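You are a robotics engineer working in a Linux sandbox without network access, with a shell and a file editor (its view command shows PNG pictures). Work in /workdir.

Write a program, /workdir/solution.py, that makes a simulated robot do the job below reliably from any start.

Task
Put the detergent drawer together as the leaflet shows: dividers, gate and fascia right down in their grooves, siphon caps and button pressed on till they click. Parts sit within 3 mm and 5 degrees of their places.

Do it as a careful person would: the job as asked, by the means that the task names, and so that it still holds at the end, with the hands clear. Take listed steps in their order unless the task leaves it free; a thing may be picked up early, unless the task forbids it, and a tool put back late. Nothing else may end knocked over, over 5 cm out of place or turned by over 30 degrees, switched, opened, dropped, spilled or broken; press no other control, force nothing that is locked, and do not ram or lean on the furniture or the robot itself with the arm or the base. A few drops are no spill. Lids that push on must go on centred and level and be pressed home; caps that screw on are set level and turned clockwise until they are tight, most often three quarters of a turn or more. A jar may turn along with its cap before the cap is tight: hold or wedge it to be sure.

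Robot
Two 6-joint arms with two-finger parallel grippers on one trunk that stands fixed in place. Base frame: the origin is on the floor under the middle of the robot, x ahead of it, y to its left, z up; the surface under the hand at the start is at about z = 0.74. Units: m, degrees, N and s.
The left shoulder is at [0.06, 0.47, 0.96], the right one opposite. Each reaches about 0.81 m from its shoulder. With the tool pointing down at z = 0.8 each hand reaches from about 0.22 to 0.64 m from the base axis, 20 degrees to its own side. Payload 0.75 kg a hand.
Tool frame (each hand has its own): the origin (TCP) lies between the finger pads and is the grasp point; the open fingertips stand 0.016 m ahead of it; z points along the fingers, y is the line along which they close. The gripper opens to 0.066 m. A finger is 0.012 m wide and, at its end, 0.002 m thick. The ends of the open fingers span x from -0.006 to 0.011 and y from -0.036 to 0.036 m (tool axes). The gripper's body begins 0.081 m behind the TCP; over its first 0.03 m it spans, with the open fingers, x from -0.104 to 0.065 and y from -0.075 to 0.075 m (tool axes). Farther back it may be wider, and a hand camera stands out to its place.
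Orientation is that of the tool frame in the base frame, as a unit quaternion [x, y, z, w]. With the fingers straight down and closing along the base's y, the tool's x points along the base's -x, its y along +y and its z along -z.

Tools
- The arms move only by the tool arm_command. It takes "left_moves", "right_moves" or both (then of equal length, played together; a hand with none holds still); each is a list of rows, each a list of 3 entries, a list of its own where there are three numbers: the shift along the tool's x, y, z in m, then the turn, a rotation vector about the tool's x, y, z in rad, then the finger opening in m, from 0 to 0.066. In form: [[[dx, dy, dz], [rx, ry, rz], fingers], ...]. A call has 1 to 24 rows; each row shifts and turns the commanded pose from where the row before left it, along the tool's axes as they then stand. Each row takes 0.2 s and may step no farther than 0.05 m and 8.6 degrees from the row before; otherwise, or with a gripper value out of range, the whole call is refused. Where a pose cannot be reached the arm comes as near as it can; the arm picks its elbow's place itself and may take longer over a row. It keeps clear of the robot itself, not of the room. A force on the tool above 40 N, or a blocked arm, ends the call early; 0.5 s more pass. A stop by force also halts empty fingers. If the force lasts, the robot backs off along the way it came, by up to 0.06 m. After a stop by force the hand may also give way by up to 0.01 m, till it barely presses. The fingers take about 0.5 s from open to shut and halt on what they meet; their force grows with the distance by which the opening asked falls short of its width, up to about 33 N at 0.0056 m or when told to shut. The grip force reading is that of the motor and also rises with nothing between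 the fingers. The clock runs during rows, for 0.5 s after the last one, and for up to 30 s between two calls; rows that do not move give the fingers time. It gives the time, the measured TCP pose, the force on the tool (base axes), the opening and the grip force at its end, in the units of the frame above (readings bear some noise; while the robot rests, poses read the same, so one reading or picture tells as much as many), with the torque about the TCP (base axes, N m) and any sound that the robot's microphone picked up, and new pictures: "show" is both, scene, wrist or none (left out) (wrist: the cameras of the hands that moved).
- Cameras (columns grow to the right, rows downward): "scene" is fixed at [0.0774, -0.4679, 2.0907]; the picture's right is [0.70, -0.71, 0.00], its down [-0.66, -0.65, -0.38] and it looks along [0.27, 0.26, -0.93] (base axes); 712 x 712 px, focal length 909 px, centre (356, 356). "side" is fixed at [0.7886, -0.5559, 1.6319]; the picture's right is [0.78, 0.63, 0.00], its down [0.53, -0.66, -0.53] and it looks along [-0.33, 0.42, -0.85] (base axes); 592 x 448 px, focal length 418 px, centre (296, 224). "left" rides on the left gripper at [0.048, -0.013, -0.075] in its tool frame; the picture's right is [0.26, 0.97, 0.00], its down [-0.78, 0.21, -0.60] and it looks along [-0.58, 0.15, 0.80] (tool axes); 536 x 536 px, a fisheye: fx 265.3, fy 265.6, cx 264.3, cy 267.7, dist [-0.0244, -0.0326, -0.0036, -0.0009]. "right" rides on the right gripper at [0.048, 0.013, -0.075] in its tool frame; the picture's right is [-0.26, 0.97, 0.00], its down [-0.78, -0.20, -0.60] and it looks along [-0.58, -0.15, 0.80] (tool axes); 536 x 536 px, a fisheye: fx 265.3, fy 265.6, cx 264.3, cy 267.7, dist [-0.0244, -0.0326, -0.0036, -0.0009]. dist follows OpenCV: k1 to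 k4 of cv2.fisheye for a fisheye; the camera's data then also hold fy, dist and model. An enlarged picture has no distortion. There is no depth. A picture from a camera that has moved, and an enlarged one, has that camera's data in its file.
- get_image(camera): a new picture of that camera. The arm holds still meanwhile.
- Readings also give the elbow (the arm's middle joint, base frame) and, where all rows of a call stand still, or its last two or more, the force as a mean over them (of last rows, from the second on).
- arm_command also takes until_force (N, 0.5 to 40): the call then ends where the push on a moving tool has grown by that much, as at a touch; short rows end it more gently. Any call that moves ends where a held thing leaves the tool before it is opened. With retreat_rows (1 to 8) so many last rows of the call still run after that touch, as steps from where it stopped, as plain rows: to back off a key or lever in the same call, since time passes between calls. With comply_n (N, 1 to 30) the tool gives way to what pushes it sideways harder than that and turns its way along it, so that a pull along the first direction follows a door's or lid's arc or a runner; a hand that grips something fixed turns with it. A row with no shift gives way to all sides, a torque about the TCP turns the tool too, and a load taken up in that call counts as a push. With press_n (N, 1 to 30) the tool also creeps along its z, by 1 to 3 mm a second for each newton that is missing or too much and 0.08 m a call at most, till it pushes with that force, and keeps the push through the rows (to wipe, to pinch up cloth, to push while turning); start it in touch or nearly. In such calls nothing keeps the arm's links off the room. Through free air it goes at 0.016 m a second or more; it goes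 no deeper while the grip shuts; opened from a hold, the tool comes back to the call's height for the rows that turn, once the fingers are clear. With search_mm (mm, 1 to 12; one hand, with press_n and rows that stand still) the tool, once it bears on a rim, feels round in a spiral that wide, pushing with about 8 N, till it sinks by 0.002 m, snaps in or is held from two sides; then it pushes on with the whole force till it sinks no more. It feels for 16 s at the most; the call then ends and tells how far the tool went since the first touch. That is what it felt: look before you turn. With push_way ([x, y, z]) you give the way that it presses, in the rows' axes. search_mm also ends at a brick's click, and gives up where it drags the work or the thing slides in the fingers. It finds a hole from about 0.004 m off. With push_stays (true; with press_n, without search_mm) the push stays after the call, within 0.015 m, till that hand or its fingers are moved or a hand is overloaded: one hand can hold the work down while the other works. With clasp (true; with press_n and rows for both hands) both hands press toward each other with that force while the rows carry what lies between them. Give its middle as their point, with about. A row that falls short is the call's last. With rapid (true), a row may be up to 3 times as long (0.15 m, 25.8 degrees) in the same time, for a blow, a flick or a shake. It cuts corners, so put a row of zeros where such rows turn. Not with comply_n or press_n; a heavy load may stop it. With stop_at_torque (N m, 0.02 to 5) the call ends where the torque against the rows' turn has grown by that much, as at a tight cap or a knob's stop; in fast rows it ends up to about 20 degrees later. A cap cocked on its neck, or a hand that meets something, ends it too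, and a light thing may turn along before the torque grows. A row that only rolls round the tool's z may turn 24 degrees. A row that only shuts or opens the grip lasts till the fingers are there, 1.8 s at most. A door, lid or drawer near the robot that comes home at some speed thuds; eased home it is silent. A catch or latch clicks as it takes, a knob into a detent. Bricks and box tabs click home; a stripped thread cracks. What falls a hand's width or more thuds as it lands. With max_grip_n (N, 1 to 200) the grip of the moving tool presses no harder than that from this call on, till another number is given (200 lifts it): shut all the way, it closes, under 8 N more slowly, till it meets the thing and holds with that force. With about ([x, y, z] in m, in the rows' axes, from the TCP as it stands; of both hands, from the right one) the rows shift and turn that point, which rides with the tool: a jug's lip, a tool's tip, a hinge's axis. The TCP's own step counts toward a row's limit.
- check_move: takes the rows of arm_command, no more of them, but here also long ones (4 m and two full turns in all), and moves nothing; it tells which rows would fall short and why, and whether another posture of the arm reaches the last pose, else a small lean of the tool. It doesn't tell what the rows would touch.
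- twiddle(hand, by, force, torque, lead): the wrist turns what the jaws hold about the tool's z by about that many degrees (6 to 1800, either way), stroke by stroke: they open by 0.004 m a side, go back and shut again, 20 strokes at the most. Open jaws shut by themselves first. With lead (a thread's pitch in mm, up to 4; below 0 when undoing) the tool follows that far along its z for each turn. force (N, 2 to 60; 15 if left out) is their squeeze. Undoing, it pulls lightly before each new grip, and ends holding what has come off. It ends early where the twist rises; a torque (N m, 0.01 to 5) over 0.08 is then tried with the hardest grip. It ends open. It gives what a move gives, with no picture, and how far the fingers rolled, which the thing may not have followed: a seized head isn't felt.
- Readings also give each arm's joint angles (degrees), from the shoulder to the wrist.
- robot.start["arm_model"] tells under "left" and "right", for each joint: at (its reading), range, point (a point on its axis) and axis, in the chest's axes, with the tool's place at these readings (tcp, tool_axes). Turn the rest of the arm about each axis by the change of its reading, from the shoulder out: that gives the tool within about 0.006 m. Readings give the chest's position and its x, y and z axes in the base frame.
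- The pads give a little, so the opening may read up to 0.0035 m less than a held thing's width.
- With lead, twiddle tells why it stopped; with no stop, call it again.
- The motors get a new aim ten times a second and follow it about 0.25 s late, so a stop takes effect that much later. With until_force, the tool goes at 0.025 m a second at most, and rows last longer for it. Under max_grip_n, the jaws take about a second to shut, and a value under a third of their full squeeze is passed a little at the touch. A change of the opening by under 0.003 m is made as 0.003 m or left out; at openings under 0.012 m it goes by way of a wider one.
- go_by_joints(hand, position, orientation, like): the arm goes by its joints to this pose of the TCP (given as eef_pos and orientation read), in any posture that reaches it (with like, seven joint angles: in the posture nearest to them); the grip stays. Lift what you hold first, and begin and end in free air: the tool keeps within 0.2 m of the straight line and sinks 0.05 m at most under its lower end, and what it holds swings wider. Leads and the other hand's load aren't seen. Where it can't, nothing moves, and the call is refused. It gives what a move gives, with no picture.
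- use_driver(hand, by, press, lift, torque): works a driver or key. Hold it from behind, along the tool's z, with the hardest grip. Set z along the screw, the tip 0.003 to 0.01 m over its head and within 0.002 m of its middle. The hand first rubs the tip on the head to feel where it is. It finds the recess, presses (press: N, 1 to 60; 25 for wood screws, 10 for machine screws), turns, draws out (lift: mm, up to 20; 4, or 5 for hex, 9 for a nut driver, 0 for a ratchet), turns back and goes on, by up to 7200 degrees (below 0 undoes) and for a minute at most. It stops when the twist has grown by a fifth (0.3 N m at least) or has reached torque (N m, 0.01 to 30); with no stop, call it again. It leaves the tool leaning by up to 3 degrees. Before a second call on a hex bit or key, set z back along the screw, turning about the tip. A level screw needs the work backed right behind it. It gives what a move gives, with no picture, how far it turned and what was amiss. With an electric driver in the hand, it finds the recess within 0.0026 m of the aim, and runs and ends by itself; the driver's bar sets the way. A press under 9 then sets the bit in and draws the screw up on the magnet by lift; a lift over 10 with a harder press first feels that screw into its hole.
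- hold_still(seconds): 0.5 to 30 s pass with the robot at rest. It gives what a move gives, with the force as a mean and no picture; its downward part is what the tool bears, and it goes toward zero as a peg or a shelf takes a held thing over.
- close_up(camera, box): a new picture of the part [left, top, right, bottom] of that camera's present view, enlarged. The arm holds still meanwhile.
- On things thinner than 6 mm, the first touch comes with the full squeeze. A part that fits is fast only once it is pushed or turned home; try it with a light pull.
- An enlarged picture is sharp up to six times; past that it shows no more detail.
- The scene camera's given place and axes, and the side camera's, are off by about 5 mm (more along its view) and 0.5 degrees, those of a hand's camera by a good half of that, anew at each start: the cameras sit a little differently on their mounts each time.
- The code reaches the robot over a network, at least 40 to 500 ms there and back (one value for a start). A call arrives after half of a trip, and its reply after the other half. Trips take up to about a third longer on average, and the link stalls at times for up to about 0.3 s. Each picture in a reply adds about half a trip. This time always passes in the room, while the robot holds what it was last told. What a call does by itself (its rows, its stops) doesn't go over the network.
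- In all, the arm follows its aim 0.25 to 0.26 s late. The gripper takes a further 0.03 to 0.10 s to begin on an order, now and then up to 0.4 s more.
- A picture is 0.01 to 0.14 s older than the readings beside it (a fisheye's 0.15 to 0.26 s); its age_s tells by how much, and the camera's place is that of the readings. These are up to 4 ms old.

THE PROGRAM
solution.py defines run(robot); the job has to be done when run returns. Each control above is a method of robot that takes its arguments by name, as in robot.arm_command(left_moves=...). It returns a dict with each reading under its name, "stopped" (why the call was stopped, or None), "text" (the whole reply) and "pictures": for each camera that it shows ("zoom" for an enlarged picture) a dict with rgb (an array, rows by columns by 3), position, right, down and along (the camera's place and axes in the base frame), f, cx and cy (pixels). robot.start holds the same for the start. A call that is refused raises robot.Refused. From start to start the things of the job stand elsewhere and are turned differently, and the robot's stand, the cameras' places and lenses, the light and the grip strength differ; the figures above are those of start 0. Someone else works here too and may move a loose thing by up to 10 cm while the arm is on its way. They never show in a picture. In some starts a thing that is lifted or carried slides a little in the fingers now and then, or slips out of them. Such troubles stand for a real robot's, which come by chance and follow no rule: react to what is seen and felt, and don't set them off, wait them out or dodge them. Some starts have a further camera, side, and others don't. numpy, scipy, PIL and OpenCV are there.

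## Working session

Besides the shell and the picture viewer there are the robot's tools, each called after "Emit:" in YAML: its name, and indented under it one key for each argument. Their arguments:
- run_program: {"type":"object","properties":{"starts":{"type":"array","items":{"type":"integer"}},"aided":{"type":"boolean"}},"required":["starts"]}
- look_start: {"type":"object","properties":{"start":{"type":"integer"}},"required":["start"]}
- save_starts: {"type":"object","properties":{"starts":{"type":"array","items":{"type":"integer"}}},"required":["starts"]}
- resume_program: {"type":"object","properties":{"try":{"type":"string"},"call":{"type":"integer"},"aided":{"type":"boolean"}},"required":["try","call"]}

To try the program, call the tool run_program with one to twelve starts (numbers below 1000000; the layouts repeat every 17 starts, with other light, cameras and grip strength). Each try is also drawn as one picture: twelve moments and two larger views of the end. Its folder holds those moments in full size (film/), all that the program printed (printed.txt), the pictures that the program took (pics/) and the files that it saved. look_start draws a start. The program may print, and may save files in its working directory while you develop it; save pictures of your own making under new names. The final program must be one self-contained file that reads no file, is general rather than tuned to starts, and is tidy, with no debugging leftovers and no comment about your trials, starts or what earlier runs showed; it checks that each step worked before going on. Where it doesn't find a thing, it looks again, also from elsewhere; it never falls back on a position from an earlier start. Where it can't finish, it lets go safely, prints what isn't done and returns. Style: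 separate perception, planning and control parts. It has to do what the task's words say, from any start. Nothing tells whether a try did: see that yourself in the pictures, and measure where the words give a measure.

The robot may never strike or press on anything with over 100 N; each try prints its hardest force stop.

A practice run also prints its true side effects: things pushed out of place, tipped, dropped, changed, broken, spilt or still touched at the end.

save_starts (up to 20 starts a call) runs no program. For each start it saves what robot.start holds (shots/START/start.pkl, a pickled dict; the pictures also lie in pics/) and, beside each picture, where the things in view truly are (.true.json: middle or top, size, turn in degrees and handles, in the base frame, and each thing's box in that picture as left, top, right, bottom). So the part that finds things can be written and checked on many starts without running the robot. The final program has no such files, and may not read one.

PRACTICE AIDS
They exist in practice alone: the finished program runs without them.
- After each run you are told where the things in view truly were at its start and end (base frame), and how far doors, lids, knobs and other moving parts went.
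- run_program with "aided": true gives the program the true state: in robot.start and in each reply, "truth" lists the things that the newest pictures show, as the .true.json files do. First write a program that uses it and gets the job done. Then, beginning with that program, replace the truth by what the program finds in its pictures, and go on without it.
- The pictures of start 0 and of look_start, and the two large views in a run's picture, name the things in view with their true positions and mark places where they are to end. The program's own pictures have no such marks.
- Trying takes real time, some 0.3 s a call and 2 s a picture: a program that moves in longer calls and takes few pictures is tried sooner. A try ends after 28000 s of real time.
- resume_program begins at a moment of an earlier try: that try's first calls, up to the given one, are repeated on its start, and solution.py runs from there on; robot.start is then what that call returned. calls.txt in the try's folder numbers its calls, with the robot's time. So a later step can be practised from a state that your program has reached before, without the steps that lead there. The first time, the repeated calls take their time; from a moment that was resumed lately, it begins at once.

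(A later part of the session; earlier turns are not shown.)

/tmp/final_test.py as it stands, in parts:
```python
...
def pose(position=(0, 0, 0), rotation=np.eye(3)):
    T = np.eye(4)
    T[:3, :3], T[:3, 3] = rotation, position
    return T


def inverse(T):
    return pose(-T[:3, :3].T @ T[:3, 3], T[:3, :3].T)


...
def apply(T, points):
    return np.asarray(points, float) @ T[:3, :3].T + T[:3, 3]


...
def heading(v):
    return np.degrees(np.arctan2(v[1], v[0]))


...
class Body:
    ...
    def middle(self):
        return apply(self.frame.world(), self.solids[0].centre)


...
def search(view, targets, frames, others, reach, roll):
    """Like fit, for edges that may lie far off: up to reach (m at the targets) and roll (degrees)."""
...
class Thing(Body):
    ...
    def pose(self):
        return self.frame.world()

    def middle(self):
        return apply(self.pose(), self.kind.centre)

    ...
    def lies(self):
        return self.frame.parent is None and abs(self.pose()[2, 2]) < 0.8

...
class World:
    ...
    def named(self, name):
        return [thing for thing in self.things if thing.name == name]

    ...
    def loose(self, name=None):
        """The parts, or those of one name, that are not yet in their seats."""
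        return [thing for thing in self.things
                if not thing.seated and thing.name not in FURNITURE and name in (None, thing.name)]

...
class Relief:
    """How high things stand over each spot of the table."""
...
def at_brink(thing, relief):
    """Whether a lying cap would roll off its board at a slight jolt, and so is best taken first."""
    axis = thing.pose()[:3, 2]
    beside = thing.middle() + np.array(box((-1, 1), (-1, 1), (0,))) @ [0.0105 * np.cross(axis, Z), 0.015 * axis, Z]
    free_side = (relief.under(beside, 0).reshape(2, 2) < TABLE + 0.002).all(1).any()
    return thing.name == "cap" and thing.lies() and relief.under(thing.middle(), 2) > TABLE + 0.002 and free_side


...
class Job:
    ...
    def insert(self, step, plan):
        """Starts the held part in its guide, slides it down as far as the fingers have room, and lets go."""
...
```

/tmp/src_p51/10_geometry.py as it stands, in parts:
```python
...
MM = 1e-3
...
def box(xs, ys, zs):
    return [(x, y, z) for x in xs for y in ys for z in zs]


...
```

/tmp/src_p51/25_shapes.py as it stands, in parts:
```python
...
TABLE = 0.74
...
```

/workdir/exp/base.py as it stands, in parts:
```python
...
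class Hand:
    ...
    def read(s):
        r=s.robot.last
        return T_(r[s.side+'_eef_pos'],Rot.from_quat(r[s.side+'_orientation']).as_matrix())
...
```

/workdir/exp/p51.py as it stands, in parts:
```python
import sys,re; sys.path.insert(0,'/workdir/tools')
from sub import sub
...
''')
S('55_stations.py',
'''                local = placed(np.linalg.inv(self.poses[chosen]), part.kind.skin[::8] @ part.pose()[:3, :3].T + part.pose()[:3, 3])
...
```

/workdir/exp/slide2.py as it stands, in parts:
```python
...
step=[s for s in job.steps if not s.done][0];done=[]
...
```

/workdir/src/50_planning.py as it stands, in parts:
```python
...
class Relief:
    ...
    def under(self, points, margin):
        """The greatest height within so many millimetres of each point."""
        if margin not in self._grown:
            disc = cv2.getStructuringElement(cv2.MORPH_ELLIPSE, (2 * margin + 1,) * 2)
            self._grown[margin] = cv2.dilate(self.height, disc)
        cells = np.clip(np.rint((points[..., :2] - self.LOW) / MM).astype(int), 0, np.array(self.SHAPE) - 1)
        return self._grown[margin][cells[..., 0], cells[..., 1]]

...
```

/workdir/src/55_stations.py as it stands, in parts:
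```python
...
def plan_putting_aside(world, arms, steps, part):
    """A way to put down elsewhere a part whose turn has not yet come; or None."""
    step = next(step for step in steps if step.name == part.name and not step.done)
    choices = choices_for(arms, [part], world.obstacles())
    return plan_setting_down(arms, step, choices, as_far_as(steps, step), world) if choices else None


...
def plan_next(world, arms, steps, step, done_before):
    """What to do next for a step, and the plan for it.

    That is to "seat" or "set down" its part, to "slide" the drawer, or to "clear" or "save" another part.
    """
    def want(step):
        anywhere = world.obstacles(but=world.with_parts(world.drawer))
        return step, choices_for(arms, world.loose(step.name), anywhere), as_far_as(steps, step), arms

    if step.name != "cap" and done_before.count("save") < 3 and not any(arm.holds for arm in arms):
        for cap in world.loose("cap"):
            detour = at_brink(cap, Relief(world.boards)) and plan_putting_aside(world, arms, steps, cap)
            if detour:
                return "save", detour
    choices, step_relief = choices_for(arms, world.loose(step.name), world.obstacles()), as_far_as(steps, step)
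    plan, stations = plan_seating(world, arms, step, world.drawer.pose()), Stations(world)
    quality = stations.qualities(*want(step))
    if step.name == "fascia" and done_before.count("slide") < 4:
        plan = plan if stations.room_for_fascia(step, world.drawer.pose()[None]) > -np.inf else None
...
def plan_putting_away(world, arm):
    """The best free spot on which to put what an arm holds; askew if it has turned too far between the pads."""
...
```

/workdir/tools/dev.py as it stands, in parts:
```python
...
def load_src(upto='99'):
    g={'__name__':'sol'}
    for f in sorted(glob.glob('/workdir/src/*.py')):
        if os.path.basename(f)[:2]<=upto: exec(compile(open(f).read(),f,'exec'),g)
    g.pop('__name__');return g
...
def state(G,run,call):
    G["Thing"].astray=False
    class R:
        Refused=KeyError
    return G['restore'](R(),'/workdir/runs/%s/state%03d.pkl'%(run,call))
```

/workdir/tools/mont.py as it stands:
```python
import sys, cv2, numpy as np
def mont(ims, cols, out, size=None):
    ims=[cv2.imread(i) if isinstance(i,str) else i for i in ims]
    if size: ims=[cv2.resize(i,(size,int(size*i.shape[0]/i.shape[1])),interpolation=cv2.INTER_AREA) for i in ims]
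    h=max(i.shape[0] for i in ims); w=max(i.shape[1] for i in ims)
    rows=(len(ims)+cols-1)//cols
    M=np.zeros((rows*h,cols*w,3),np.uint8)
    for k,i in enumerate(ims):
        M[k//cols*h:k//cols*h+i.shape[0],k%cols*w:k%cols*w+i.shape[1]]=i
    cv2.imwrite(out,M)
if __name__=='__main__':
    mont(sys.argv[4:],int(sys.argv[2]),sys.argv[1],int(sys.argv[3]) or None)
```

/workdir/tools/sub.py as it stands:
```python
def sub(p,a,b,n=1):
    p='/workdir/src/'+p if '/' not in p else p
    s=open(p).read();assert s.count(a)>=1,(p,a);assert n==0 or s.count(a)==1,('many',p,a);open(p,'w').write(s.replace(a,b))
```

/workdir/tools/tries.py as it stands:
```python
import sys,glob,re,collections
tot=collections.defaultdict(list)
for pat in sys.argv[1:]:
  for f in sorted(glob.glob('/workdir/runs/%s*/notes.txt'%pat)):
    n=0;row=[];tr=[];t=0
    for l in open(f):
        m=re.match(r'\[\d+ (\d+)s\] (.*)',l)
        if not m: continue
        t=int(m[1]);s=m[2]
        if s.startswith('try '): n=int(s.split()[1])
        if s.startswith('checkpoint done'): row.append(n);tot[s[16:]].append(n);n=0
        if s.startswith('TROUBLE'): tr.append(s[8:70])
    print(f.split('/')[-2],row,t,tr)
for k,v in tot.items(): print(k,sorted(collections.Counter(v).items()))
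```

```bash
cd /workdir; cat src/60_arm.py; cat src/50_planning.py
```

```text
# ======================================================================================
# Control: one arm
# ======================================================================================

class Arm:
    """Moves one tool to true poses, through its calibration and against its joints' friction."""

    def __init__(self, robot, side):
        self.robot, self.side = robot, side
        start, model = robot.start, robot.start["arm_model"][side]
        self.kinematics = Kinematics(model, np.array(start["chest position"]))
        reading = pose(start[side + "_eef_pos"], Rotation.from_matrix(np.transpose(model["tool_axes"])).as_matrix())
        self.q = self.kinematics.solve(reading)
        self.calibration = Calibration(self.kinematics, self.q)
        self.frame = Frame(reading)
        self.camera = HandCamera(robot, side, self.frame, reading)
        self.command, self.anchored, self.reply = reading, False, start
        self.opening = self.width = min(start[side + "_width"], WIDEST)
        self.holds, self.held_width, self.heard_click, self.trim = None, 0.0, False, np.zeros(6)
        inward = rot(Z, -92 if side == "left" else 92)
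        self.rest = pose(self.kinematics.shoulder + inward @ (0.25, 0, 0.11), inward @ DOWN)
        self.bound_for, self.snags, self.partner, self.ways = self.rest, [], None, np.zeros(6)

    def tool(self):
        return self.frame.T

    def view(self, points):
        view = self.camera.view(points, self.width)
        view.blockers.append(Body(hand_shapes(self.partner.width), self.partner.frame))
        return view

    def loosen(self):
        """Lets fits move the tool as far as the calibration is in doubt; tells that covariance."""
        doubt = self.calibration.uncertainty()
        self.frame.expected, self.frame.information = self.tool().copy(), np.linalg.inv(doubt)
        return doubt

    def force(self):
        return np.array(self.reply.get(self.side + "_mean force", self.reply[self.side + "_wrist_force"]))

    def take_reading(self, reading):
        self.q = self.kinematics.solve(reading)
        self.calibration.move_to(self.q)
        self.frame.T = self.calibration.true_pose(self.q)

    def reading_for(self, T):
        return self.kinematics.forward(self.calibration.joints_for(T))

    def _read(self, reply):
        self.reply, self.width = reply, reply[self.side + "_width"]
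        self.heard_click |= any(line.startswith("heard") and ("snap" in line or "click" in line)
                                for line in reply["text"].splitlines())
        if "heard" in reply["text"]: note("SOUND", [l for l in reply["text"].splitlines() if "heard" in l])  #DEV
        R = Rotation.from_quat(reply[self.side + "_orientation"]).as_matrix()
        self.take_reading(pose(reply[self.side + "_eef_pos"], R))

    def _call(self, rows, **options):
        """Plays rows, and raises Trouble unless they ran to their end."""
        self._read(self.robot.arm_command(**{self.side + "_moves": rows}, **options))
        if self.reply["stopped"] or "out of reach" in self.reply["text"]:
            note("STOPPED", self.side, self.reply["stopped"], self.force(), [l for l in self.reply["text"].splitlines() if "reach" in l])  #DEV
            self.command, self.anchored = self.kinematics.forward(self.q), False
            raise Trouble("the %s arm was stopped: %s" % (self.side, self.reply["stopped"] or "out of reach"))

    def has(self, width):
        """Whether the shut fingers hold something about that wide."""
        return max(0.0007, width - 0.0045) < self.width < width + 0.003

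    def send(self, commands, **options):
        """Takes the commanded pose through these poses, one a row as far as their steps allow."""
        rows, ends = [], [self.command]
        for goal in commands:
            start = ends[-1]
            distance, angle = gap(start, goal)
            count = int(max(distance / 0.048, angle / 8.3)) + 1
            for k in range(count):
                end = between(start, goal, (k + 1) / count)
                step = np.round(difference(ends[-1], end), 4)
                rows.append([step[:3].tolist(), step[3:].tolist(), self.opening])
                ends.append(nudged(ends[-1], step))
        for first in range(0, len(rows), 24):
            self.command = ends[min(first + 24, len(rows))]
            self._call(rows[first:first + 24], **options)

    def grip(self, opening):
        self.opening = float(np.clip(opening, 0, WIDEST))
        self.send([self.command] * 2)

    def softness(self, q):
        """For each joint: how far it sags from its command, and how far friction makes it trail."""
        T, points, _ = self.kinematics.links(q)
        lever = norm((0.6 * points[3] + 0.4 * T[:3, 3] - points[0])[:2])
        return (np.radians([0, 2.5 * lever - 0.2, 0.5, 0, 0.05, 0]),
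                np.radians([0.12, 1.3 * lever + 0.08, 0.4, 0.15, 0.15, 0.05]))

    def anchor(self):
        """Gives the arm its present pose as an absolute command, from which rows can be counted."""
        T = self.kinematics.forward(self.q - self.softness(self.q)[0])
        self._read(self.robot.go_by_joints(hand=self.side, position=T[:3, 3].tolist(),
                                           orientation=Rotation.from_matrix(T[:3, :3]).as_quat().tolist(),
                                           like=self.reply[self.side + "_joint angles"]))
        self.command, self.anchored = T, True

    def can_follow(self, path):
        return self.kinematics.slack(np.array(path), 9).min() >= min(1.5, self.kinematics.slack(self.q, 9) - 1)

    def follow(self, path, ease=True, exact=True):
        """Goes through joint postures, one a row, and then eases the strain on the joints."""
        end, path = self.kinematics.forward(path[-1]), self.kinematics.drawn_in(path)
        if exact and not close_to(end, self.kinematics.forward(path[-1]), 0.001, 0.5):
            raise Trouble("the %s arm does not reach so far" % self.side)
        ways = np.clip(np.diff(np.vstack([self.q, path]), axis=0) * len(path) / np.radians(0.06), -1, 1)
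        strained = [(self.q, 0.7 * ways[0]), *zip(path, ways)]
        if ease:
            strained += [strained[-1]] * 2 + [(path[-1], 0)]
        commands, self.ways = [], strained[-1][1]
        for q, way in strained:
            sag, drag = self.softness(q)
            commands.append(self.kinematics.forward(q - sag + way * drag))
        self.send(commands)

    def line(self, goal, speed=0.06, exact=True):
        """Takes the tool along a straight line, at about this speed."""
        start = self.tool()
        distance, angle = gap(start, goal)
        count = int(max(distance, np.radians(angle) * 0.25) / (0.2 * speed)) + 1
        path = [self.calibration.joints_for(between(start, goal, (k + 1) / count)) for k in range(count)]
        self.follow(path, exact=exact)

    def lift(self, height, speed=0.06):
        """Raises the tool, as nearly straight up as the arm can."""
        self.line(shifted(self.tool(), height * Z), speed, exact=False)

    def aim(self, goal, way, point, gain, back=0.012):
        """Backs off, comes onto the goal along a way, and trims the next try by the miss of a point of the tool."""
        target = turned(shifted(goal, self.trim[:3]), exp_rot(self.trim[3:]), apply(goal, point) + self.trim[:3])
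        distances = np.r_[back, np.linspace(back, 0, int(back / 0.003) + 1)]
        self.follow([self.calibration.joints_for(shifted(target, -d * way)) for d in distances], ease=False)
        miss = np.r_[apply(goal, point) - apply(self.tool(), point), log_rot(goal[:3, :3] @ self.tool()[:3, :3].T)]
        note("  aim", miss / MM_DEG, self.force())  #DEV
        most = MM_DEG * (6, 6, 6, 1.8, 1.8, 1.8)
        self.trim = np.clip(self.trim + gain * miss, -most, most)
        return miss[:3]

    def as_read(self, shift):
        return self.reading_for(shifted(self.tool(), shift))[:3, 3] - self.reading_for(self.tool())[:3, 3]

    def advance(self, shift, speed=0.01):
        """Goes on by a shift, leaving the strain as it is in all joints that need not turn back."""
        turn = self.calibration.joints_for(shifted(self.tool(), shift)) - self.calibration.joints_for(self.tool())
        change = np.where(np.abs(turn) > np.radians(0.06), np.sign(turn) - self.ways, 0)
        start = nudged(self.command, self.kinematics.jacobian(self.q) @ (0.8 * change * self.softness(self.q)[1]))
        shift, self.ways = self.as_read(shift), self.ways + change
        count = int(norm(shift) / (0.2 * speed)) + 1
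        self.send([shifted(start, shift * (k + 1) / count) for k in range(count)])

    def press(self, force, seconds):
        """Pushes straight down with this force."""
        way = self.as_read(-0.01 * Z)
        self.anchored = False
        self.send([self.command] * int(seconds / 0.2), press_n=force,
                  push_way=unit(way @ self.command[:3, :3]).tolist())
# ======================================================================================
# Planning
# ======================================================================================

class Relief:
    """How high things stand over each spot of the table."""

    LOW, SHAPE = np.array([-0.1, -0.9]), (1100, 1700)

    def __init__(self, bodies):
        self.bodies, self.height = bodies, np.full(self.SHAPE, TABLE, np.float32)
        for body in bodies:
            for solid in body.solids:
                self._add(solid, body.frame.world())
        self._grown = {}

    def _add(self, solid, T):
        corners = (apply(T, solid.corners)[:, :2] - self.LOW) / MM
        low = np.clip(np.floor(corners.min(0)), 0, self.SHAPE).astype(int)
        high = np.clip(np.ceil(corners.max(0)) + 1, 0, self.SHAPE).astype(int)
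        spots = np.moveaxis(np.mgrid[low[0]:high[0], low[1]:high[1]], 0, -1) * MM + self.LOW
        normals = solid.normals @ T[:3, :3].T
        room = solid.offsets + normals @ T[:3, 3] - spots @ normals[:, :2].T
        slope = np.where(np.abs(normals[:, 2]) < 1e-6, 1e-6, normals[:, 2])
        top, bottom = (room / slope)[..., slope > 0].min(-1), (room / slope)[..., slope < 0].max(-1)
        patch = self.height[low[0]:high[0], low[1]:high[1]]
        patch[:] = np.where(top >= bottom, np.maximum(patch, top), patch)

    def under(self, points, margin):
        """The greatest height within so many millimetres of each point."""
        if margin not in self._grown:
            disc = cv2.getStructuringElement(cv2.MORPH_ELLIPSE, (2 * margin + 1,) * 2)
            self._grown[margin] = cv2.dilate(self.height, disc)
        cells = np.clip(np.rint((points[..., :2] - self.LOW) / MM).astype(int), 0, np.array(self.SHAPE) - 1)
        return self._grown[margin][cells[..., 0], cells[..., 1]]

    def overlap(self, poses, points, margin):
        """For each pose, how far these points of it must rise to be clear."""
        placed = points @ np.swapaxes(poses[:, :3, :3], 1, 2) + poses[:, None, :3, 3]
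        return (self.under(placed, margin) - placed[..., 2]).max(1)

    def rise(self, tools, openings, margin):
        """For each tool pose, how far the gripper must rise to be clear, by a margin in millimetres."""
        gaps = np.broadcast_to(openings, len(tools))[:, None, None] / 2 * FINGER_SIDES[:, None] * Y
        return np.maximum(self.overlap(tools, FINGER_POINTS + gaps, margin), self.hand_rise(tools, margin))

    def hand_rise(self, tools, margin):
        """The same for the gripper's body alone, which is less surely placed than its fingers."""
        return self.overlap(tools, HAND_POINTS, 7 + min(3 * margin, 13)) + (1 + min(2 * margin, 15)) * MM


MARGINS = (1, 2, 4)
LEAST_SLACK = 4.5
ROOM_TO_LEAVE = 0.010


def lean(tools):
    return np.degrees(np.arccos(np.clip(-tools[..., 2, 2], -1, 1)))


def trunk_clearance(arm, tools):
    """How far the hand stays from the bar in front of the trunk and from its arm's own foot."""
    x, y, z = np.moveaxis(tools[:, :3, :3] @ HAND_CORNERS.T + tools[:, :3, 3:], 1, 0)
    radius = np.hypot(x - arm.kinematics.shoulder[0], y - arm.kinematics.shoulder[1])
    bar = np.minimum(np.maximum(x - 0.185, z - 0.85), np.maximum(x - 0.13, z - 0.92))
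    return np.minimum(bar, np.maximum(radius - 0.11, z - 0.95)).min(1)


def reach_quality(arm, tools):
    """From 0 for poses that the arm takes with ease, down to -inf for those out of its reach.

    Poses at which something has gone wrong before count as harder.
    """
    poses = tools.reshape(-1, 4, 4)
    quality = np.full(len(poses), -np.inf)
    slack = arm.kinematics.slack(arm.calibration.rough_joints_for(poses))
    rows = np.flatnonzero(slack > LEAST_SLACK)
    poses = poses[rows]
    clearance = trunk_clearance(arm, poses)
    poses[:, 2, 3] += 0.05
    slack = np.minimum(slack[rows], arm.kinematics.slack(arm.calibration.rough_joints_for(poses)))
    strain = 3 * ((1 - ramp(slack, 8, 22)) ** 2 + 1 - ramp(slack, LEAST_SLACK, 8) + (1 - ramp(clearance, 0, 0.03)) ** 2)
    for snag in arm.snags:
        alike = (poses[:, :3, :3] * snag[:3, :3]).sum((1, 2)) > 1 + 2 * np.cos(np.radians(12))
        strain += 1.5 * (alike & (norm(poses[:, :3, 3] - snag[:3, 3], axis=1) < 0.05))
    quality[rows] = np.where((slack > LEAST_SLACK) & (clearance > 0), -strain, -np.inf)
    return quality.reshape(tools.shape[:-2]) - (lean(tools) / 50) ** 2


def level_enough(tools, most=62):
    return (lean(tools) < most) & (np.abs(tools[..., 2, 1]) < 0.62)


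def taking_quality(tools, grips, around, with_it, slope=0.0):
    """How freely the gripper gets to these grips on a thing with that slope; around is the relief without it."""
    quality = np.full(len(tools), -np.inf)
    rows = np.flatnonzero(level_enough(tools))
    for margin in MARGINS:
        if len(rows):
            wide = grips.widths[rows] + grips.rooms[rows]
            rise = with_it.rise(tools[rows], wide, margin) - slope * (margin + 1) * MM
            rise = np.maximum(rise, around.rise(tools[rows], grips.widths[rows], margin))
            rows = rows[rise < 0.0007]
            quality[rows] = -2.0 / margin
    return quality - grips.penalties - 4 * np.abs(tools[:, 2, 1])


def leaving_quality(tools, widths, around, limit, most_lean=62):
    """How freely the gripper can let go at these poses or at most limit above them, and how far above."""
    quality, height = np.full(len(tools), -np.inf), np.zeros(len(tools))
    rows = np.flatnonzero(level_enough(tools, most_lean))
    for margin in MARGINS:
        if len(rows):
            rise = np.max([around.rise(tools[rows], widths[rows] + room, margin) for room in (0, ROOM_TO_LEAVE)], 0)
            rows, rise = rows[rise < limit], np.maximum(rise[rise < limit], 0)
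            value = -2.0 / margin - 1.5 * rise / limit
            better = value > quality[rows]
            quality[rows[better]], height[rows[better]] = value[better], rise[better]
    return quality, height


def sight_quality(arm, name, grips):
    """How well the hand's camera sees the foot of a thing held so.

    The fascia hides its channels from the front, and the button its stem from above.
    """
    kind = KINDS[name]
    foot = kind.corners[kind.corners[:, 2] < kind.corners[:, 2].min() + 0.007]
    points = (foot - grips.poses[:, None, :3, 3]) @ grips.poses[:, :3, :3]
    eye, axis = arm.camera.nominal[:3, 3], arm.camera.nominal[:3, 2]
    rays = unit(points - eye)
    ahead = np.cross(rays, FINGERTIP + 0.005 * X - eye)[..., 1] < 0
    angle = np.where(ahead, np.degrees(np.arccos(rays @ axis)), 90).min(1)
    seen_from = placed(grips.poses, eye[None])[:, 0]
    hidden = {"fascia": 6 * (seen_from[:, 0] < -0.006), "button": 1.5 * ramp(unit(seen_from)[:, 2], 0.8, 0.92)}
    return np.where(grips.seats, -4 * ramp(angle, 35, 60) - hidden.get(name, 0), -np.inf)


class Choice:
    """The grips with which an arm can take a thing, or the one with which it holds it."""

    def __init__(self, arm, thing, grips, quality):
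        self.arm, self.thing, self.grips, self.quality = arm, thing, grips, quality

    def tools(self, goal):
        """The tool's poses for each of the thing's turns at the goal (rows) and each grip."""
        return (goal @ self.thing.kind.twins)[:, None] @ self.grips.poses

    def leaving(self, goal, relief, limit):
        tools = self.tools(goal)
        widths = np.tile(self.grips.widths, len(tools))
        found = leaving_quality(tools.reshape(-1, 4, 4), widths, relief, limit, 78 if self.thing.held else 62)
        return [values.reshape(tools.shape[:2]) for values in found]


def at_brink(thing, relief):
    """Whether a lying cap would roll off its board at a slight jolt, and so is best taken first."""
    axis = thing.pose()[:3, 2]
    beside = thing.middle() + np.array(box((-1, 1), (-1, 1), (0,))) @ [0.0105 * np.cross(axis, Z), 0.015 * axis, Z]
    free_side = (relief.under(beside, 0).reshape(2, 2) < TABLE + 0.002).all(1).any()
    return thing.name == "cap" and thing.lies() and relief.under(thing.middle(), 2) > TABLE + 0.002 and free_side


def choices_for(arms, things, bodies):
    """All ways to come by one of these things; one that is in a hand already leaves no other."""
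    for arm in arms:
        if arm.holds in things:
            grip = gather([(inverse(arm.holds.frame.T), arm.width + 0.001, 0.0, 0.0, arm.holds.may_seat)])
            return [Choice(arm, arm.holds, grip, np.zeros(1))]
    found, with_it = [], Relief(bodies)
    for thing in things:
        grips = GRIPS[thing.name]
        tools = thing.pose() @ grips.poses
        around, slope = Relief([body for body in bodies if body is not thing]), norm(log_rot(level(thing.pose())))
        free = taking_quality(tools, grips, around, with_it, slope) + 2 * at_brink(thing, around)
        for arm in arms:
            quality = (free + reach_quality(arm, tools)).reshape(thing.kind.turns, -1)
            usable = np.flatnonzero(quality.max(0) > -np.inf)
            rows = quality.argmax(0)[usable] * quality.shape[1] + usable
            if len(rows) and (not arm.holds or arm.holds.name == thing.name):
                found.append(Choice(arm, thing, grips[rows], quality.ravel()[rows]))
    return found


class Plan:
    """Which arm takes a thing with which grip, and where the thing is to go."""

    def __init__(self, quality, choice, index, goal):
        self.quality, self.arm, self.thing, self.goal = quality, choice.arm, choice.thing, goal
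        self.grip, self.width, self.room, _, self.seats = choice.grips[index].columns


def plan_move(choices, goal, relief, limit, by_sight=True):
    """The best way to bring one of the things to a pose, or to let it go at most limit above; or None."""
    best = None
    for choice in choices:
        quality = choice.quality + choice.leaving(goal, relief, limit)[0]
        quality += reach_quality(choice.arm, choice.tools(goal))
        if by_sight:
            quality += sight_quality(choice.arm, choice.thing.name, choice.grips)
        twin, index = np.unravel_index(quality.argmax(), quality.shape)
        if quality.max() > (best.quality if best else -np.inf):
            best = Plan(quality.max(), choice, index, goal @ choice.thing.kind.twins[twin])
    return best


def pressing_tools(arm, tops, yaws):
    """Poses that put the shut fingertips on these points, leaning away from the shoulder, and their quality."""
    outward = unit((tops - arm.kinematics.shoulder) * (1, 1, 0))
    tilts = np.radians([0, 6, 12, 18, 25, 35])
    leans = Rotation.from_rotvec((np.cross(outward, Z)[:, None] * tilts[:, None]).reshape(-1, 3)).as_matrix()
    turns = (leans[:, None] @ np.array([rot(Z, yaw) @ DOWN for yaw in yaws])).reshape(len(tops), -1, 3, 3)
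    tools = np.tile(np.eye(4), turns.shape[:2] + (1, 1))
    tools[..., :3, :3], tools[..., :3, 3] = turns, tops[:, None] - turns @ FINGERTIP
    return tools, reach_quality(arm, tools) - (lean(tools) / 12) ** 2


def plan_press(arms, thing, relief):
    """The arm and the tool's pose that best press on a thing's top; on a plate the fingertips lie across it."""
    best, top = (-np.inf, None, None), apply(thing.pose(), thing.kind.top)
    across = thing.pose()[:3, 1] * (thing.name not in ("cap", "button"))
    for arm in arms:
        tools, quality = (a[0] for a in pressing_tools(arm, top[None] + 0.003 * Z, ALL_ROUND))
        quality -= 300 * np.maximum(relief.rise(tools, 0, 3), 0) + np.abs(tools[:, 2, 1])
        quality -= 0.1 * np.abs(arm.kinematics.solve(tools) - arm.q).sum(1)
        quality += 2 * np.abs(tools[:, :3, 0] @ across)
        if quality.max() > best[0]:
            best = quality.max(), arm, tools[quality.argmax()]
    if not best[1]:
        raise Trouble("the %s is out of reach" % thing.name)
    return best[1:]


def plan_way(arm, goal, relief):
    """Joint postures that take the tool, and what it holds, up, across and down to a pose."""
    def postures(a, b):
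        count = int(np.abs((b - a) / np.radians([6, 5, 6, 7, 7, 7.5])).max()) + 1
        return [a + (b - a) * (k + 1) / count for k in range(count)]

    def upright(a, b):
        count = int(abs(b[2, 3] - a[2, 3]) / 0.02) + 1
        return [arm.calibration.joints_for(between(a, b, (k + 1) / count)) for k in range(count)]

    start, best = arm.tool(), (-np.inf, None)
    lowest = min(start[2, 3], goal[2, 3])
    for height in np.arange(lowest, max(TABLE + 0.3, lowest + 0.01), 0.02):
        first, last = (shifted(T, Z * max(height - T[2, 3], 0)) for T in (start, goal))
        across = postures(arm.calibration.joints_for(first), arm.calibration.joints_for(last))
        tools = np.array([first] + [arm.calibration.true_pose(q) for q in across])
        tools = np.array([between(a, b, share) for a, b in zip(tools, tools[1:]) for share in (0, 0.5)] + [last])
        rise = relief.rise(tools, arm.opening, 14)
        if arm.holds:
            rise = np.maximum(rise, relief.overlap(tools @ arm.holds.frame.T, arm.holds.kind.skin, 14))
        way = upright(start, first) * int(height > start[2, 3]) + across
        way += upright(last, goal) * int(height > goal[2, 3])
        best = max(best, (-rise.max() - 10 * (not arm.can_follow(way)), way), key=lambda offer: offer[0])
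        if best[0] > 0.025:
            break
    return best[1]
```

```bash
cd /workdir; sed -n 20,48p runs/065_start186/calls.txt | cut -c1-200; ls runs/065_start186/pics | head -50; ls runs/065_start186/film; grep -n "def hangs" -B1 -A32 src/47_world.py
```

```text
20 47.1 s arm_command
21 52.9 s arm_command
22 55.9 s arm_command
23 56.0 s close_up
24 59.9 s arm_command
25 61.2 s arm_command
26 63.6 s arm_command
27 63.7 s close_up
28 66.5 s arm_command
29 66.6 s close_up
30 68.8 s arm_command
31 70.8 s arm_command
32 72.9 s arm_command
33 74.9 s arm_command
34 76.2 s arm_command
35 78.4 s arm_command
36 78.5 s close_up
37 81.6 s arm_command
38 81.7 s close_up
39 85.7 s arm_command
40 87.9 s arm_command
41 88.0 s close_up
42 91.0 s arm_command
43 91.1 s close_up
44 91.9 s close_up
45 92.1 s close_up
46 99.4 s arm_command
47 104.8 s arm_command
48 107.8 s arm_command
000_left.json
000_left.png
000_right.json
000_right.png
000_scene.json
000_scene.png
000_side.json
000_side.png
003_zoom.json
003_zoom.png
005_zoom.json
005_zoom.png
010_zoom.json
010_zoom.png
012_zoom.json
012_zoom.png
015_scene.json
015_scene.png
016_zoom.json
016_zoom.png
017_zoom.json
017_zoom.png
018_zoom.json
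018_zoom.png
019_zoom.json
019_zoom.png
020_zoom.json
020_zoom.png
021_zoom.json
021_zoom.png
027_zoom.json
027_zoom.png
032_zoom.json
032_zoom.png
035_zoom.json
035_zoom.png
044_zoom.json
044_zoom.png
046_zoom.json
046_zoom.png
050_zoom.json
050_zoom.png
053_zoom.json
053_zoom.png
054_zoom.json
054_zoom.png
055_zoom.json
055_zoom.png
061_zoom.json
061_zoom.png
00_0s.png
01_73s.png
02_175s.png
03_286s.png
04_448s.png
05_693s.png
06_949s.png
07_1100s.png
08_1285s.png
09_1432s.png
10_1723s.png
11_1767s.png
205-
206:    def hangs(self, holder, view, start, end):
207-        """Whether a holder has come up, whole or tipping, with a part that the tool drew from a start to an end."""
208-        T, bounds, rise = holder.pose(), holder.kind.corners, (end - start)[2, 3]
209-        guesses, tried = [T, end @ inverse(start) @ T], []
210-        for way in (X, -X, Y, -Y):
211-            edge = way * (bounds @ way).max()
212-            lever = (edge - apply(inverse(T), start[:3, 3])) @ way
213-            guesses += [T @ turned(np.eye(4), exp_rot(np.cross(Z, way) * rise / lever), edge)] if lever > 0.09 else []
214-        for guess in guesses:
215-            holder.frame.T = guess
216-            holder.loosen(8, 0.4, 1, 5) if guess is T else holder.loosen(6, 4, 4, 4)
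217-            search(view, [holder], [holder.frame], self.things, 0.01, 5)
218-            outcome = fit([view], self.with_parts(holder), [holder.frame], self.things, 0.004)
219-            raised = (holder.pose() @ inverse(T) @ start - start)[2, 3] > max(0.4 * rise, 0.005)
220-            tried.append((outcome.merit(holder) * (outcome.score(holder) > 0.3), raised))
221-        holder.frame.T = T
222-        note("hangs", round(rise / MM), np.array(tried).T.ravel().round())  #DEV
223-        up, down = (max([merit for merit, raised in tried if raised == case], default=0) for case in (True, False))
224-        return up > 1.2 * down + 5
225-
226-    def with_parts(self, thing):
227-        return [other for other in self.things if thing.frame in other.frame.chain()]
228-
229-    def _try_lengthwise(self, view, thing, others):
230-        """A long thing's long edges fit wherever it is along its length: tries it at several places.
231-
232-        The long divider, which only its ribs tell from its reverse, is also tried end for end.
233-        """
234-        bodies = [part for part in self.with_parts(thing) if part in others]
235-        T, tried = thing.frame.T, []
236-        span, turns, tilt = (15, (0,), 0.05) if thing.name == "drawer" else (30, (0, 180), 0.5)
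237-        for turn, shift in itertools.product(turns, range(-span, span + 1, 3)):
238-            thing.frame.T = T @ pose(shift * MM * X, rot(Z, turn))
```

```bash
cd /workdir; p=runs/065_start186/pics; python3 tools/mont.py view/a.png 4 400 $p/027_zoom.png $p/032_zoom.png $p/035_zoom.png $p/044_zoom.png $p/046_zoom.png $p/050_zoom.png $p/053_zoom.png runs/065_start186/film/01_73s.png
```

```text
(no output)
```

View /workdir/view/a.png

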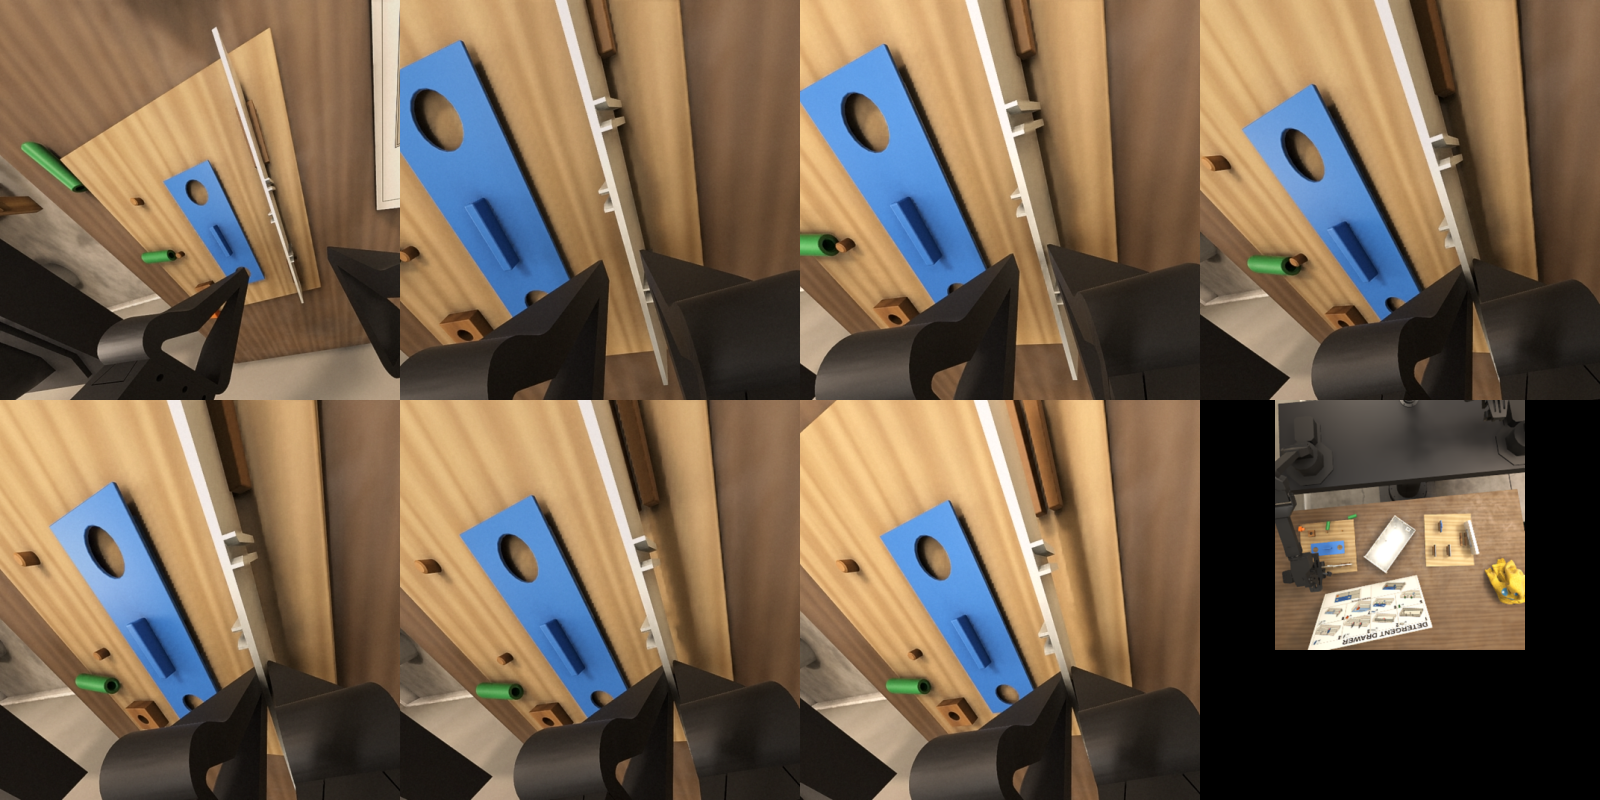

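```bash
cd /workdir; cat > exp/edge4.py <<'E'
import sys,glob,re;sys.path.insert(0,'tools')
from dev import *
G=load_src();globals().update({k:v for k,v in G.items() if k[:2]!='__'})
rows=[]
for run in sorted(glob.glob('runs/0*_start*')):
    if int(run[5:8])<55: continue
    try: t=open(run+'/notes.txt').read()
    except: continue
    m=re.search(r'\[(\d+) \d+s\] checkpoint surveyed',t)
    if not m: continue
    try: job,_=state(G,run[5:],int(m.group(1)))
    except Exception as e: continue
    w=job.world; b=w.named('siphon board')[0]
    out=[]
    for c in sorted(w.loose('cap'),key=lambda c:c.middle()[1]):
        loc=inverse(b.pose())@c.pose(); mid=apply(inverse(b.pose()),c.middle())
        ins=c.middle()[0]-w.edge[0]-w.edge[1]*c.middle()[1]
        out.append('%s loc(%4d,%4d,%2d) ax%4d edge%4d brink%d'%('L' if c.lies() else 'U',*(mid/MM),heading(loc[:3,2])%180,ins/MM,at_brink(c,Relief(w.boards))))
    rows.append((int(run.split('start')[1])%17,run[5:],out))
for r in sorted(rows): print(r[0],r[1],' | '.join(r[2]))
E
export OMP_NUM_THREADS=1 OPENBLAS_NUM_THREADS=1; python3 exp/edge4.py
```

```text
0 057_start153 L loc( -44, -75,17) ax  56 edge 132 brink0 | L loc( -90, -48,16) ax 126 edge 159 brink0
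0 063_start170 L loc( -44, -75,16) ax  55 edge 135 brink0 | L loc( -90, -48,16) ax 127 edge 161 brink0
0 065_start187 L loc( -44, -75,16) ax  55 edge 129 brink0 | L loc( -90, -48,16) ax 126 edge 156 brink0
1 057_start154 L loc( -23,-109,16) ax  35 edge  89 brink0 | L loc( -56,-128,14) ax  86 edge  76 brink0
1 063_start171 L loc( -23,-109,16) ax  34 edge  97 brink0 | L loc( -56,-128,14) ax  87 edge  84 brink0
2 057_start155 L loc(  23,-202, 7) ax  15 edge   3 brink0 | L loc( -67,-120,15) ax 138 edge  89 brink0
2 063_start172 L loc(  23,-202, 7) ax  14 edge   4 brink0 | L loc( -66,-119,15) ax 138 edge  91 brink0
3 057_start156 L loc( -10,-105,16) ax 137 edge  73 brink0 | L loc( -92,-117,17) ax 166 edge  63 brink1
3 063_start173 L loc( -11,-105,16) ax 137 edge  67 brink0 | L loc( -92,-117,16) ax 166 edge  57 brink1
3 064_start173 L loc( -11,-105,16) ax 137 edge  67 brink0 | L loc( -92,-117,16) ax 166 edge  57 brink1
3 065_start173 L loc( -11,-105,16) ax 137 edge  67 brink0 | L loc( -92,-117,16) ax 166 edge  57 brink1
3 065_start190 L loc( -10,-105,16) ax 137 edge  75 brink0 | L loc( -91,-116,16) ax 166 edge  65 brink1
4 057_start157 L loc( -38,-102,16) ax 154 edge  73 brink0 | L loc(-107, -52,16) ax  95 edge 117 brink0
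4 063_start174 L loc( -38,-102,16) ax 154 edge  65 brink0 | L loc(-108, -53,16) ax  95 edge 109 brink0
5 057_start158 L loc(  35, -98,16) ax 113 edge  88 brink0 | L loc( -44,-111,16) ax 122 edge  58 brink0
5 064_start175 L loc(  35, -98,16) ax 113 edge  88 brink0 | L loc( -44,-111,16) ax 122 edge  58 brink0
6 062_start159 L loc(  29, -63,16) ax 170 edge 105 brink0 | L loc( -34, -98,17) ax  58 edge  81 brink0
6 064_start176 L loc(  28, -62,16) ax 171 edge 115 brink0 | L loc( -34, -98,16) ax  58 edge  90 brink0
7 062_start160 L loc( -35, -91,16) ax   2 edge 109 brink0 | L loc(-104,-123,14) ax  95 edge  72 brink0
7 064_start177 L loc( -35, -91,16) ax   3 edge 110 brink0 | L loc(-104,-124,14) ax  96 edge  73 brink0
8 055_start144 L loc( -13, -95,16) ax  58 edge 100 brink0 | L loc(-115, -93,15) ax  24 edge  98 brink0
8 062_start161 L loc( -13, -95,16) ax  58 edge  99 brink0 | L loc(-115, -93,15) ax  24 edge  97 brink0
8 064_start178 L loc( -13, -95,17) ax  58 edge 105 brink0 | L loc(-116, -93,17) ax  22 edge 104 brink0
9 055_start145 L loc(  18,-132,12) ax  69 edge  72 brink0 | L loc( -43, -87,16) ax  58 edge 102 brink0
9 062_start162 L loc(  17,-132,12) ax  64 edge  50 brink0 | L loc( -43, -87,16) ax  58 edge  81 brink0
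9 064_start179 L loc(  17,-133,11) ax  66 edge  49 brink0 | L loc( -43, -88,16) ax  57 edge  81 brink0
10 055_start146 U loc(   0, -70,29) ax  85 edge 113 brink0 | L loc( -39, -84,16) ax  65 edge 108 brink0
10 062_start163 U loc(   0, -70,29) ax  93 edge 112 brink0 | L loc( -39, -84,16) ax  65 edge 107 brink0
10 064_start180 U loc(   0, -70,29) ax  54 edge 110 brink0 | L loc( -39, -84,16) ax  65 edge 106 brink0
11 055_start147 L loc( -48,-117,15) ax 147 edge  74 brink0 | L loc(-113, -62,16) ax 162 edge 129 brink0
11 057_start147 L loc( -48,-117,15) ax 147 edge  74 brink0 | L loc(-112, -62,16) ax 162 edge 129 brink0
11 062_start164 L loc( -48,-117,15) ax 147 edge  74 brink0 | L loc(-112, -62,16) ax 162 edge 129 brink0
11 064_start181 L loc( -48,-117,15) ax 148 edge  75 brink0 | L loc(-112, -62,16) ax 161 edge 130 brink0
12 055_start148 L loc( -63,-122,14) ax  73 edge  70 brink0 | L loc(-101, -45,16) ax  11 edge 151 brink0
12 062_start165 L loc( -62,-123,14) ax  70 edge  64 brink0 | L loc(-101, -45,17) ax  11 edge 145 brink0
12 065_start182 L loc( -62,-123,13) ax  70 edge  62 brink0 | L loc(-101, -45,16) ax  11 edge 143 brink0
13 055_start149 L loc( -24, -68,16) ax 111 edge 125 brink0 | L loc( -70,-129,13) ax 112 edge  65 brink0
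13 062_start166 L loc( -24, -69,16) ax 111 edge 122 brink0 | L loc( -70,-130,12) ax 112 edge  61 brink0
13 065_start183 L loc( -23, -68,16) ax 111 edge 128 brink0 | L loc( -70,-129,12) ax 111 edge  68 brink0
14 055_start150 U loc(   0, -70,29) ax 156 edge 134 brink0 | L loc( -62,-139, 7) ax   0 edge  70 brink0
14 063_start167 U loc(   0, -70,28) ax  73 edge 131 brink0 | L loc( -62,-139, 7) ax   0 edge  67 brink0
14 065_start184 U loc(   0, -70,29) ax  68 edge 133 brink0 | L loc( -62,-139, 7) ax   0 edge  69 brink0
15 055_start151 L loc(  -2, -92,17) ax  34 edge  58 brink0 | L loc( -96, -84,17) ax 103 edge  61 brink0
15 063_start168 L loc(  -2, -92,16) ax  34 edge  64 brink0 | L loc( -96, -84,16) ax 103 edge  66 brink0
15 065_start185 L loc(  -2, -93,16) ax  34 edge  57 brink0 | L loc( -96, -83,17) ax 103 edge  60 brink0
16 057_start152 L loc(  -7,-100,16) ax  79 edge  96 brink0 | L loc(-120,-132, 8) ax  12 edge  64 brink0
16 063_start169 L loc(  -7, -99,16) ax  79 edge  90 brink0 | L loc(-120,-131, 7) ax  13 edge  58 brink0
16 065_start186 L loc(  -6,-100,16) ax  78 edge  88 brink0 | L loc(-120,-132, 7) ax  13 edge  55 brink0
```

```bash
cd /workdir; cat > /tmp/p57.py <<'E'
import sys;sys.path.insert(0,'/workdir/tools')
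from sub import sub
sub('50_planning.py','''    """Whether a lying cap would roll off its board at a slight jolt, and so is best taken first."""
    axis = thing.pose()[:3, 2]
    beside = thing.middle() + np.array(box((-1, 1), (-1, 1), (0,))) @ [0.0105 * np.cross(axis, Z), 0.015 * axis, Z]
    free_side = (relief.under(beside, 0).reshape(2, 2) < TABLE + 0.002).all(1).any()
    return thing.name == "cap" and thing.lies() and relief.under(thing.middle(), 2) > TABLE + 0.002 and free_side
''','''    """Whether a jolt of a board would set a lying cap rolling: off the board, or from its side to the table's edge."""
    def raised(offsets, margin):
        return relief.under(thing.middle() + offsets, margin) > TABLE + 0.002

    if thing.name != "cap" or not thing.lies():
        return False
    axis = thing.pose()[:3, 2]
    ends = np.outer((-0.015, 0.015), axis)
    if raised(0, 2):
        return not all(raised(ends + aside * np.cross(axis, Z), 0).any() for aside in (-0.0105, 0.0105))
    return abs(axis[0]) < 0.6 and raised(ends + 0.018 * X, 5).any()
''')
sub('55_stations.py','''    if step.name != "cap" and done_before.count("save") < 3 and not any(arm.holds for arm in arms):
''','''    for arm in arms:
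        if arm.holds and arm.holds.name != step.name:
            return "clear", plan_putting_aside(world, arms, steps, arm.holds) or plan_putting_away(world, arm)
    if step.name != "cap" and done_before.count("save") < 3 and not any(arm.holds for arm in arms):
''')
E
python3 /tmp/p57.py; export OMP_NUM_THREADS=1 OPENBLAS_NUM_THREADS=1; python3 exp/edge4.py | grep brink1 | cut -c1-140; cat exp/slide2.py; X="find\|mount\|survey\|  aim\| look " tools/n.sh 065_start190 20 75
```

```text
3 057_start156 L loc( -10,-105,16) ax 137 edge  73 brink0 | L loc( -92,-117,17) ax 166 edge  63 brink1
3 063_start173 L loc( -11,-105,16) ax 137 edge  67 brink0 | L loc( -92,-117,16) ax 166 edge  57 brink1
3 064_start173 L loc( -11,-105,16) ax 137 edge  67 brink0 | L loc( -92,-117,16) ax 166 edge  57 brink1
3 065_start173 L loc( -11,-105,16) ax 137 edge  67 brink0 | L loc( -92,-117,16) ax 166 edge  57 brink1
3 065_start190 L loc( -10,-105,16) ax 137 edge  75 brink0 | L loc( -91,-116,16) ax 166 edge  65 brink1
14 055_start150 U loc(   0, -70,29) ax 156 edge 134 brink0 | L loc( -62,-139, 7) ax   0 edge  70 brink1
14 063_start167 U loc(   0, -70,28) ax  73 edge 131 brink0 | L loc( -62,-139, 7) ax   0 edge  67 brink1
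14 065_start184 U loc(   0, -70,29) ax  68 edge 133 brink0 | L loc( -62,-139, 7) ax   0 edge  69 brink1
16 057_start152 L loc(  -7,-100,16) ax  79 edge  96 brink0 | L loc(-120,-132, 8) ax  12 edge  64 brink1
16 063_start169 L loc(  -7, -99,16) ax  79 edge  90 brink0 | L loc(-120,-131, 7) ax  13 edge  58 brink1
16 065_start186 L loc(  -6,-100,16) ax  78 edge  88 brink0 | L loc(-120,-132, 7) ax  13 edge  55 brink1
import sys;sys.path.insert(0,'tools')
from dev import *
G=load_src();globals().update({k:v for k,v in G.items() if k[:2]!='__'})
G['_dev']['on']=True;G['_dev']['f']=sys.stdout
job,_=state(G,sys.argv[1],int(sys.argv[2]));w=job.world
step=[s for s in job.steps if not s.done][0];done=[]
while len(done)<6:
    what,plan=plan_next(w,job.arms,job.steps,step,done);done.append(what)
    print(what,round(plan.quality,1),plan.thing.name,plan.thing.middle(),'->',plan.goal[:3,3])
    if what=='seat':break
    if what=='slide':
        st=Stations(w);way=np.array(plan.way);print(' crowd',st._crowding(way,st.outline),st._brushing(way))
    plan.thing.frame.T=plan.goal;plan.thing.square_up()
[22 57s] cap end 40 0.88 0.67 0.5 0.35 0.35
[22 57s] faces [0.4 0.37] 0.01 0.0
[23 57s] cap end 40 0.88 0.67 0.52 0.56 0.9
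[23 57s] take cap right -7.84 lean 45.0 [11.17 0. 41.21] 0.016 0.007
[27 66s] cap end 40 0.89 0.83 0.52 1.0 1.9
[27 66s] faces [0.31 0.36] -0.01 0.01
[29 69s] cap end 40 0.91 0.88 0.54 1.0 2.9
[31 73s] gripped [ 0.81 1.74 -0.02] 0.015
[33 76s] hangs 20 [91. -0. 37. 33. 0. 1. 1. 1.]
[35 79s] hangs 38 [83. -0. -0. -0. 0. 1. 1. 1.]
[37 79s] in hand [0. 0. 0. 0. 0. 0.]
[37 79s] slid in hand [-0.94 0.01 -1.84]
[37 79s] faces [0.39 0.42] -0.0 0.0
[37 79s] set down at [ 0.6 -0.25 0.74] [0. 0. 1.]
[41 89s] lengthwise drawer [-3.96 0.16] [-21. -21. -21. -15. -14. -19. -22. -22. -24. -24. -24.]
[41 89s] in hand [0. 0. 0. 0. 0. 0.]
[47 99s] next long divider -1.0 -1.0 best -1.0
[52 118s] cap end 0 0.23 0.51 0.55 0.06 0.06
[52 118s] take long divider right -1.01 lean 0.0 [16.8 0. 42. ] 0.003 0.013
[59 131s] gripped [ 0.27 0.71 -1.14] 0.002
[61 134s] hangs 18 [57. 38. 44. 38. 48. 0. 1. 1. 1. 1.]
[63 137s] hangs 37 [87. 37. 0. 38. 45. 0. 1. 1. 1. 1.]
[65 137s] in hand [0. 0. 0. 0. 0. 0.]
[65 137s] cap end 0 0.19 0.57 0.75 0.08 0.14
[68 156s] checkpoint hover
[69 156s] in hand [0. 0. 0. 0. 0. 0.]
[69 156s] rel [-9.85 -3.22 32.37 -9.82 -4.21 35.78] 11.2
[69 156s] try 1 [111.5 0. 0. ] False
[71 160s] rel [-6.93 1.22 7.65 -6.86 1.05 13.41] 1.6
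[74 165s] rel [-5. 0.48 2.65 -4.91 0.24 8.86] 0.8
```

```bash
cd /workdir; export OMP_NUM_THREADS=1 OPENBLAS_NUM_THREADS=1; (python3 exp/slide2.py 065_start173 41 2>&1 | tail -8; python3 exp/slide2.py 065_start186 $(grep -o "^\[[0-9]* [0-9]*s\] checkpoint surveyed" runs/065_start186/notes.txt | cut -d' ' -f1 | tr -d '[') 2>&1 | tail -8) > /tmp/a.txt & (python3 exp/slide2.py 065_start184 $(grep -o "^\[[0-9]* [0-9]*s\] checkpoint surveyed" runs/065_start184/notes.txt | cut -d' ' -f1 | tr -d '[') 2>&1 | tail -8) > /tmp/b.txt; wait; cat /tmp/a.txt /tmp/b.txt; python3 tools/tries.py 065
```

```text
clear -8.1 cap [ 0.36 -0.34  0.8 ] -> [ 0.6  -0.25  0.74]
clear -5.0 cap [0.36 0.63 0.69] -> [0.46 0.44 0.77]
clear -6.4 cap [1.02 0.36 0.59] -> [0.59 0.45 0.74]
clear -5.8 cap [1.04 0.45 0.68] -> [0.38 0.46 0.77]
clear -1.4 cap [1.02 0.28 0.52] -> [0.44 0.44 0.75]
clear -0.9 cap [0.98 0.34 0.58] -> [0.44 0.47 0.75]
save -5.2 cap [ 0.3  -0.32  0.75] -> [ 0.32 -0.02  0.74]
[19 0s] next long divider -1.0 -1.0 best -1.0
seat -1.0 long divider [ 0.52 -0.44  0.77] -> [ 0.45 -0.15  0.74]
save -0.5 cap [ 0.41 -0.36  0.75] -> [ 0.4  -0.28  0.75]
[21 0s] next long divider -2.3 -2.3 best -2.0
seat -2.3 long divider [ 0.63 -0.44  0.77] -> [ 0.56 -0.12  0.74]
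065_start173 [] 418 ['there is no way to get the long divider to its place', 'there is no way to get the long divider to its place', 'there is no way to get the long divider to its place', 'there is no way to get the long divider to its place', 'there is no way to get the long divider to its place', 'there is no way to get the long divider to its place', 'there is no way to get the long divider to its place', 'there is no way to get the long divider to its place', 'there is no way to get the long divider to its place']
065_start182 [25, 1, 1, 1, 1, 1, 1, 1, 1] 1992 ['the long divider does not enter its guide', 'the long divider does not enter its guide', 'the long divider is not the right way round in the fingers']
065_start183 [1, 1, 1, 1, 1, 1, 1, 1] 1421 ['the right arm was stopped: stopped in row 7 (right hand): the ', 'the button does not get to its place', 'the button is not where it was', 'the button is not where it was']
065_start184 [1, 1, 1, 1, 1, 1, 1, 1, 2] 1236 ['the fingers do not get to the short divider']
065_start185 [1, 1, 1, 1, 1, 1, 1, 1, 1] 1094 ['the fingers missed the fascia']
065_start186 [1, 1, 1, 1, 1] 1752 ['the cap is not where it was', 'the cap is nowhere to be seen', 'the cap is nowhere to be seen', 'the cap is nowhere to be seen', 'the cap is nowhere to be seen', 'the cap is nowhere to be seen', 'the cap is nowhere to be seen', 'the cap is not where it was', 'the cap is nowhere to be seen', 'the cap is nowhere to be seen']
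065_start187 [1, 1, 1, 1, 1, 1, 1, 1, 2] 1171 []
065_start190 [1, 1, 1, 1, 1, 1, 1, 1, 1] 1052 []
long divider [(1, 6), (25, 1)]
short divider [(1, 14)]
gate [(1, 7)]
cap [(1, 13)]
cover [(1, 5)]
button [(1, 6)]
fascia [(1, 4), (2, 2)]
```

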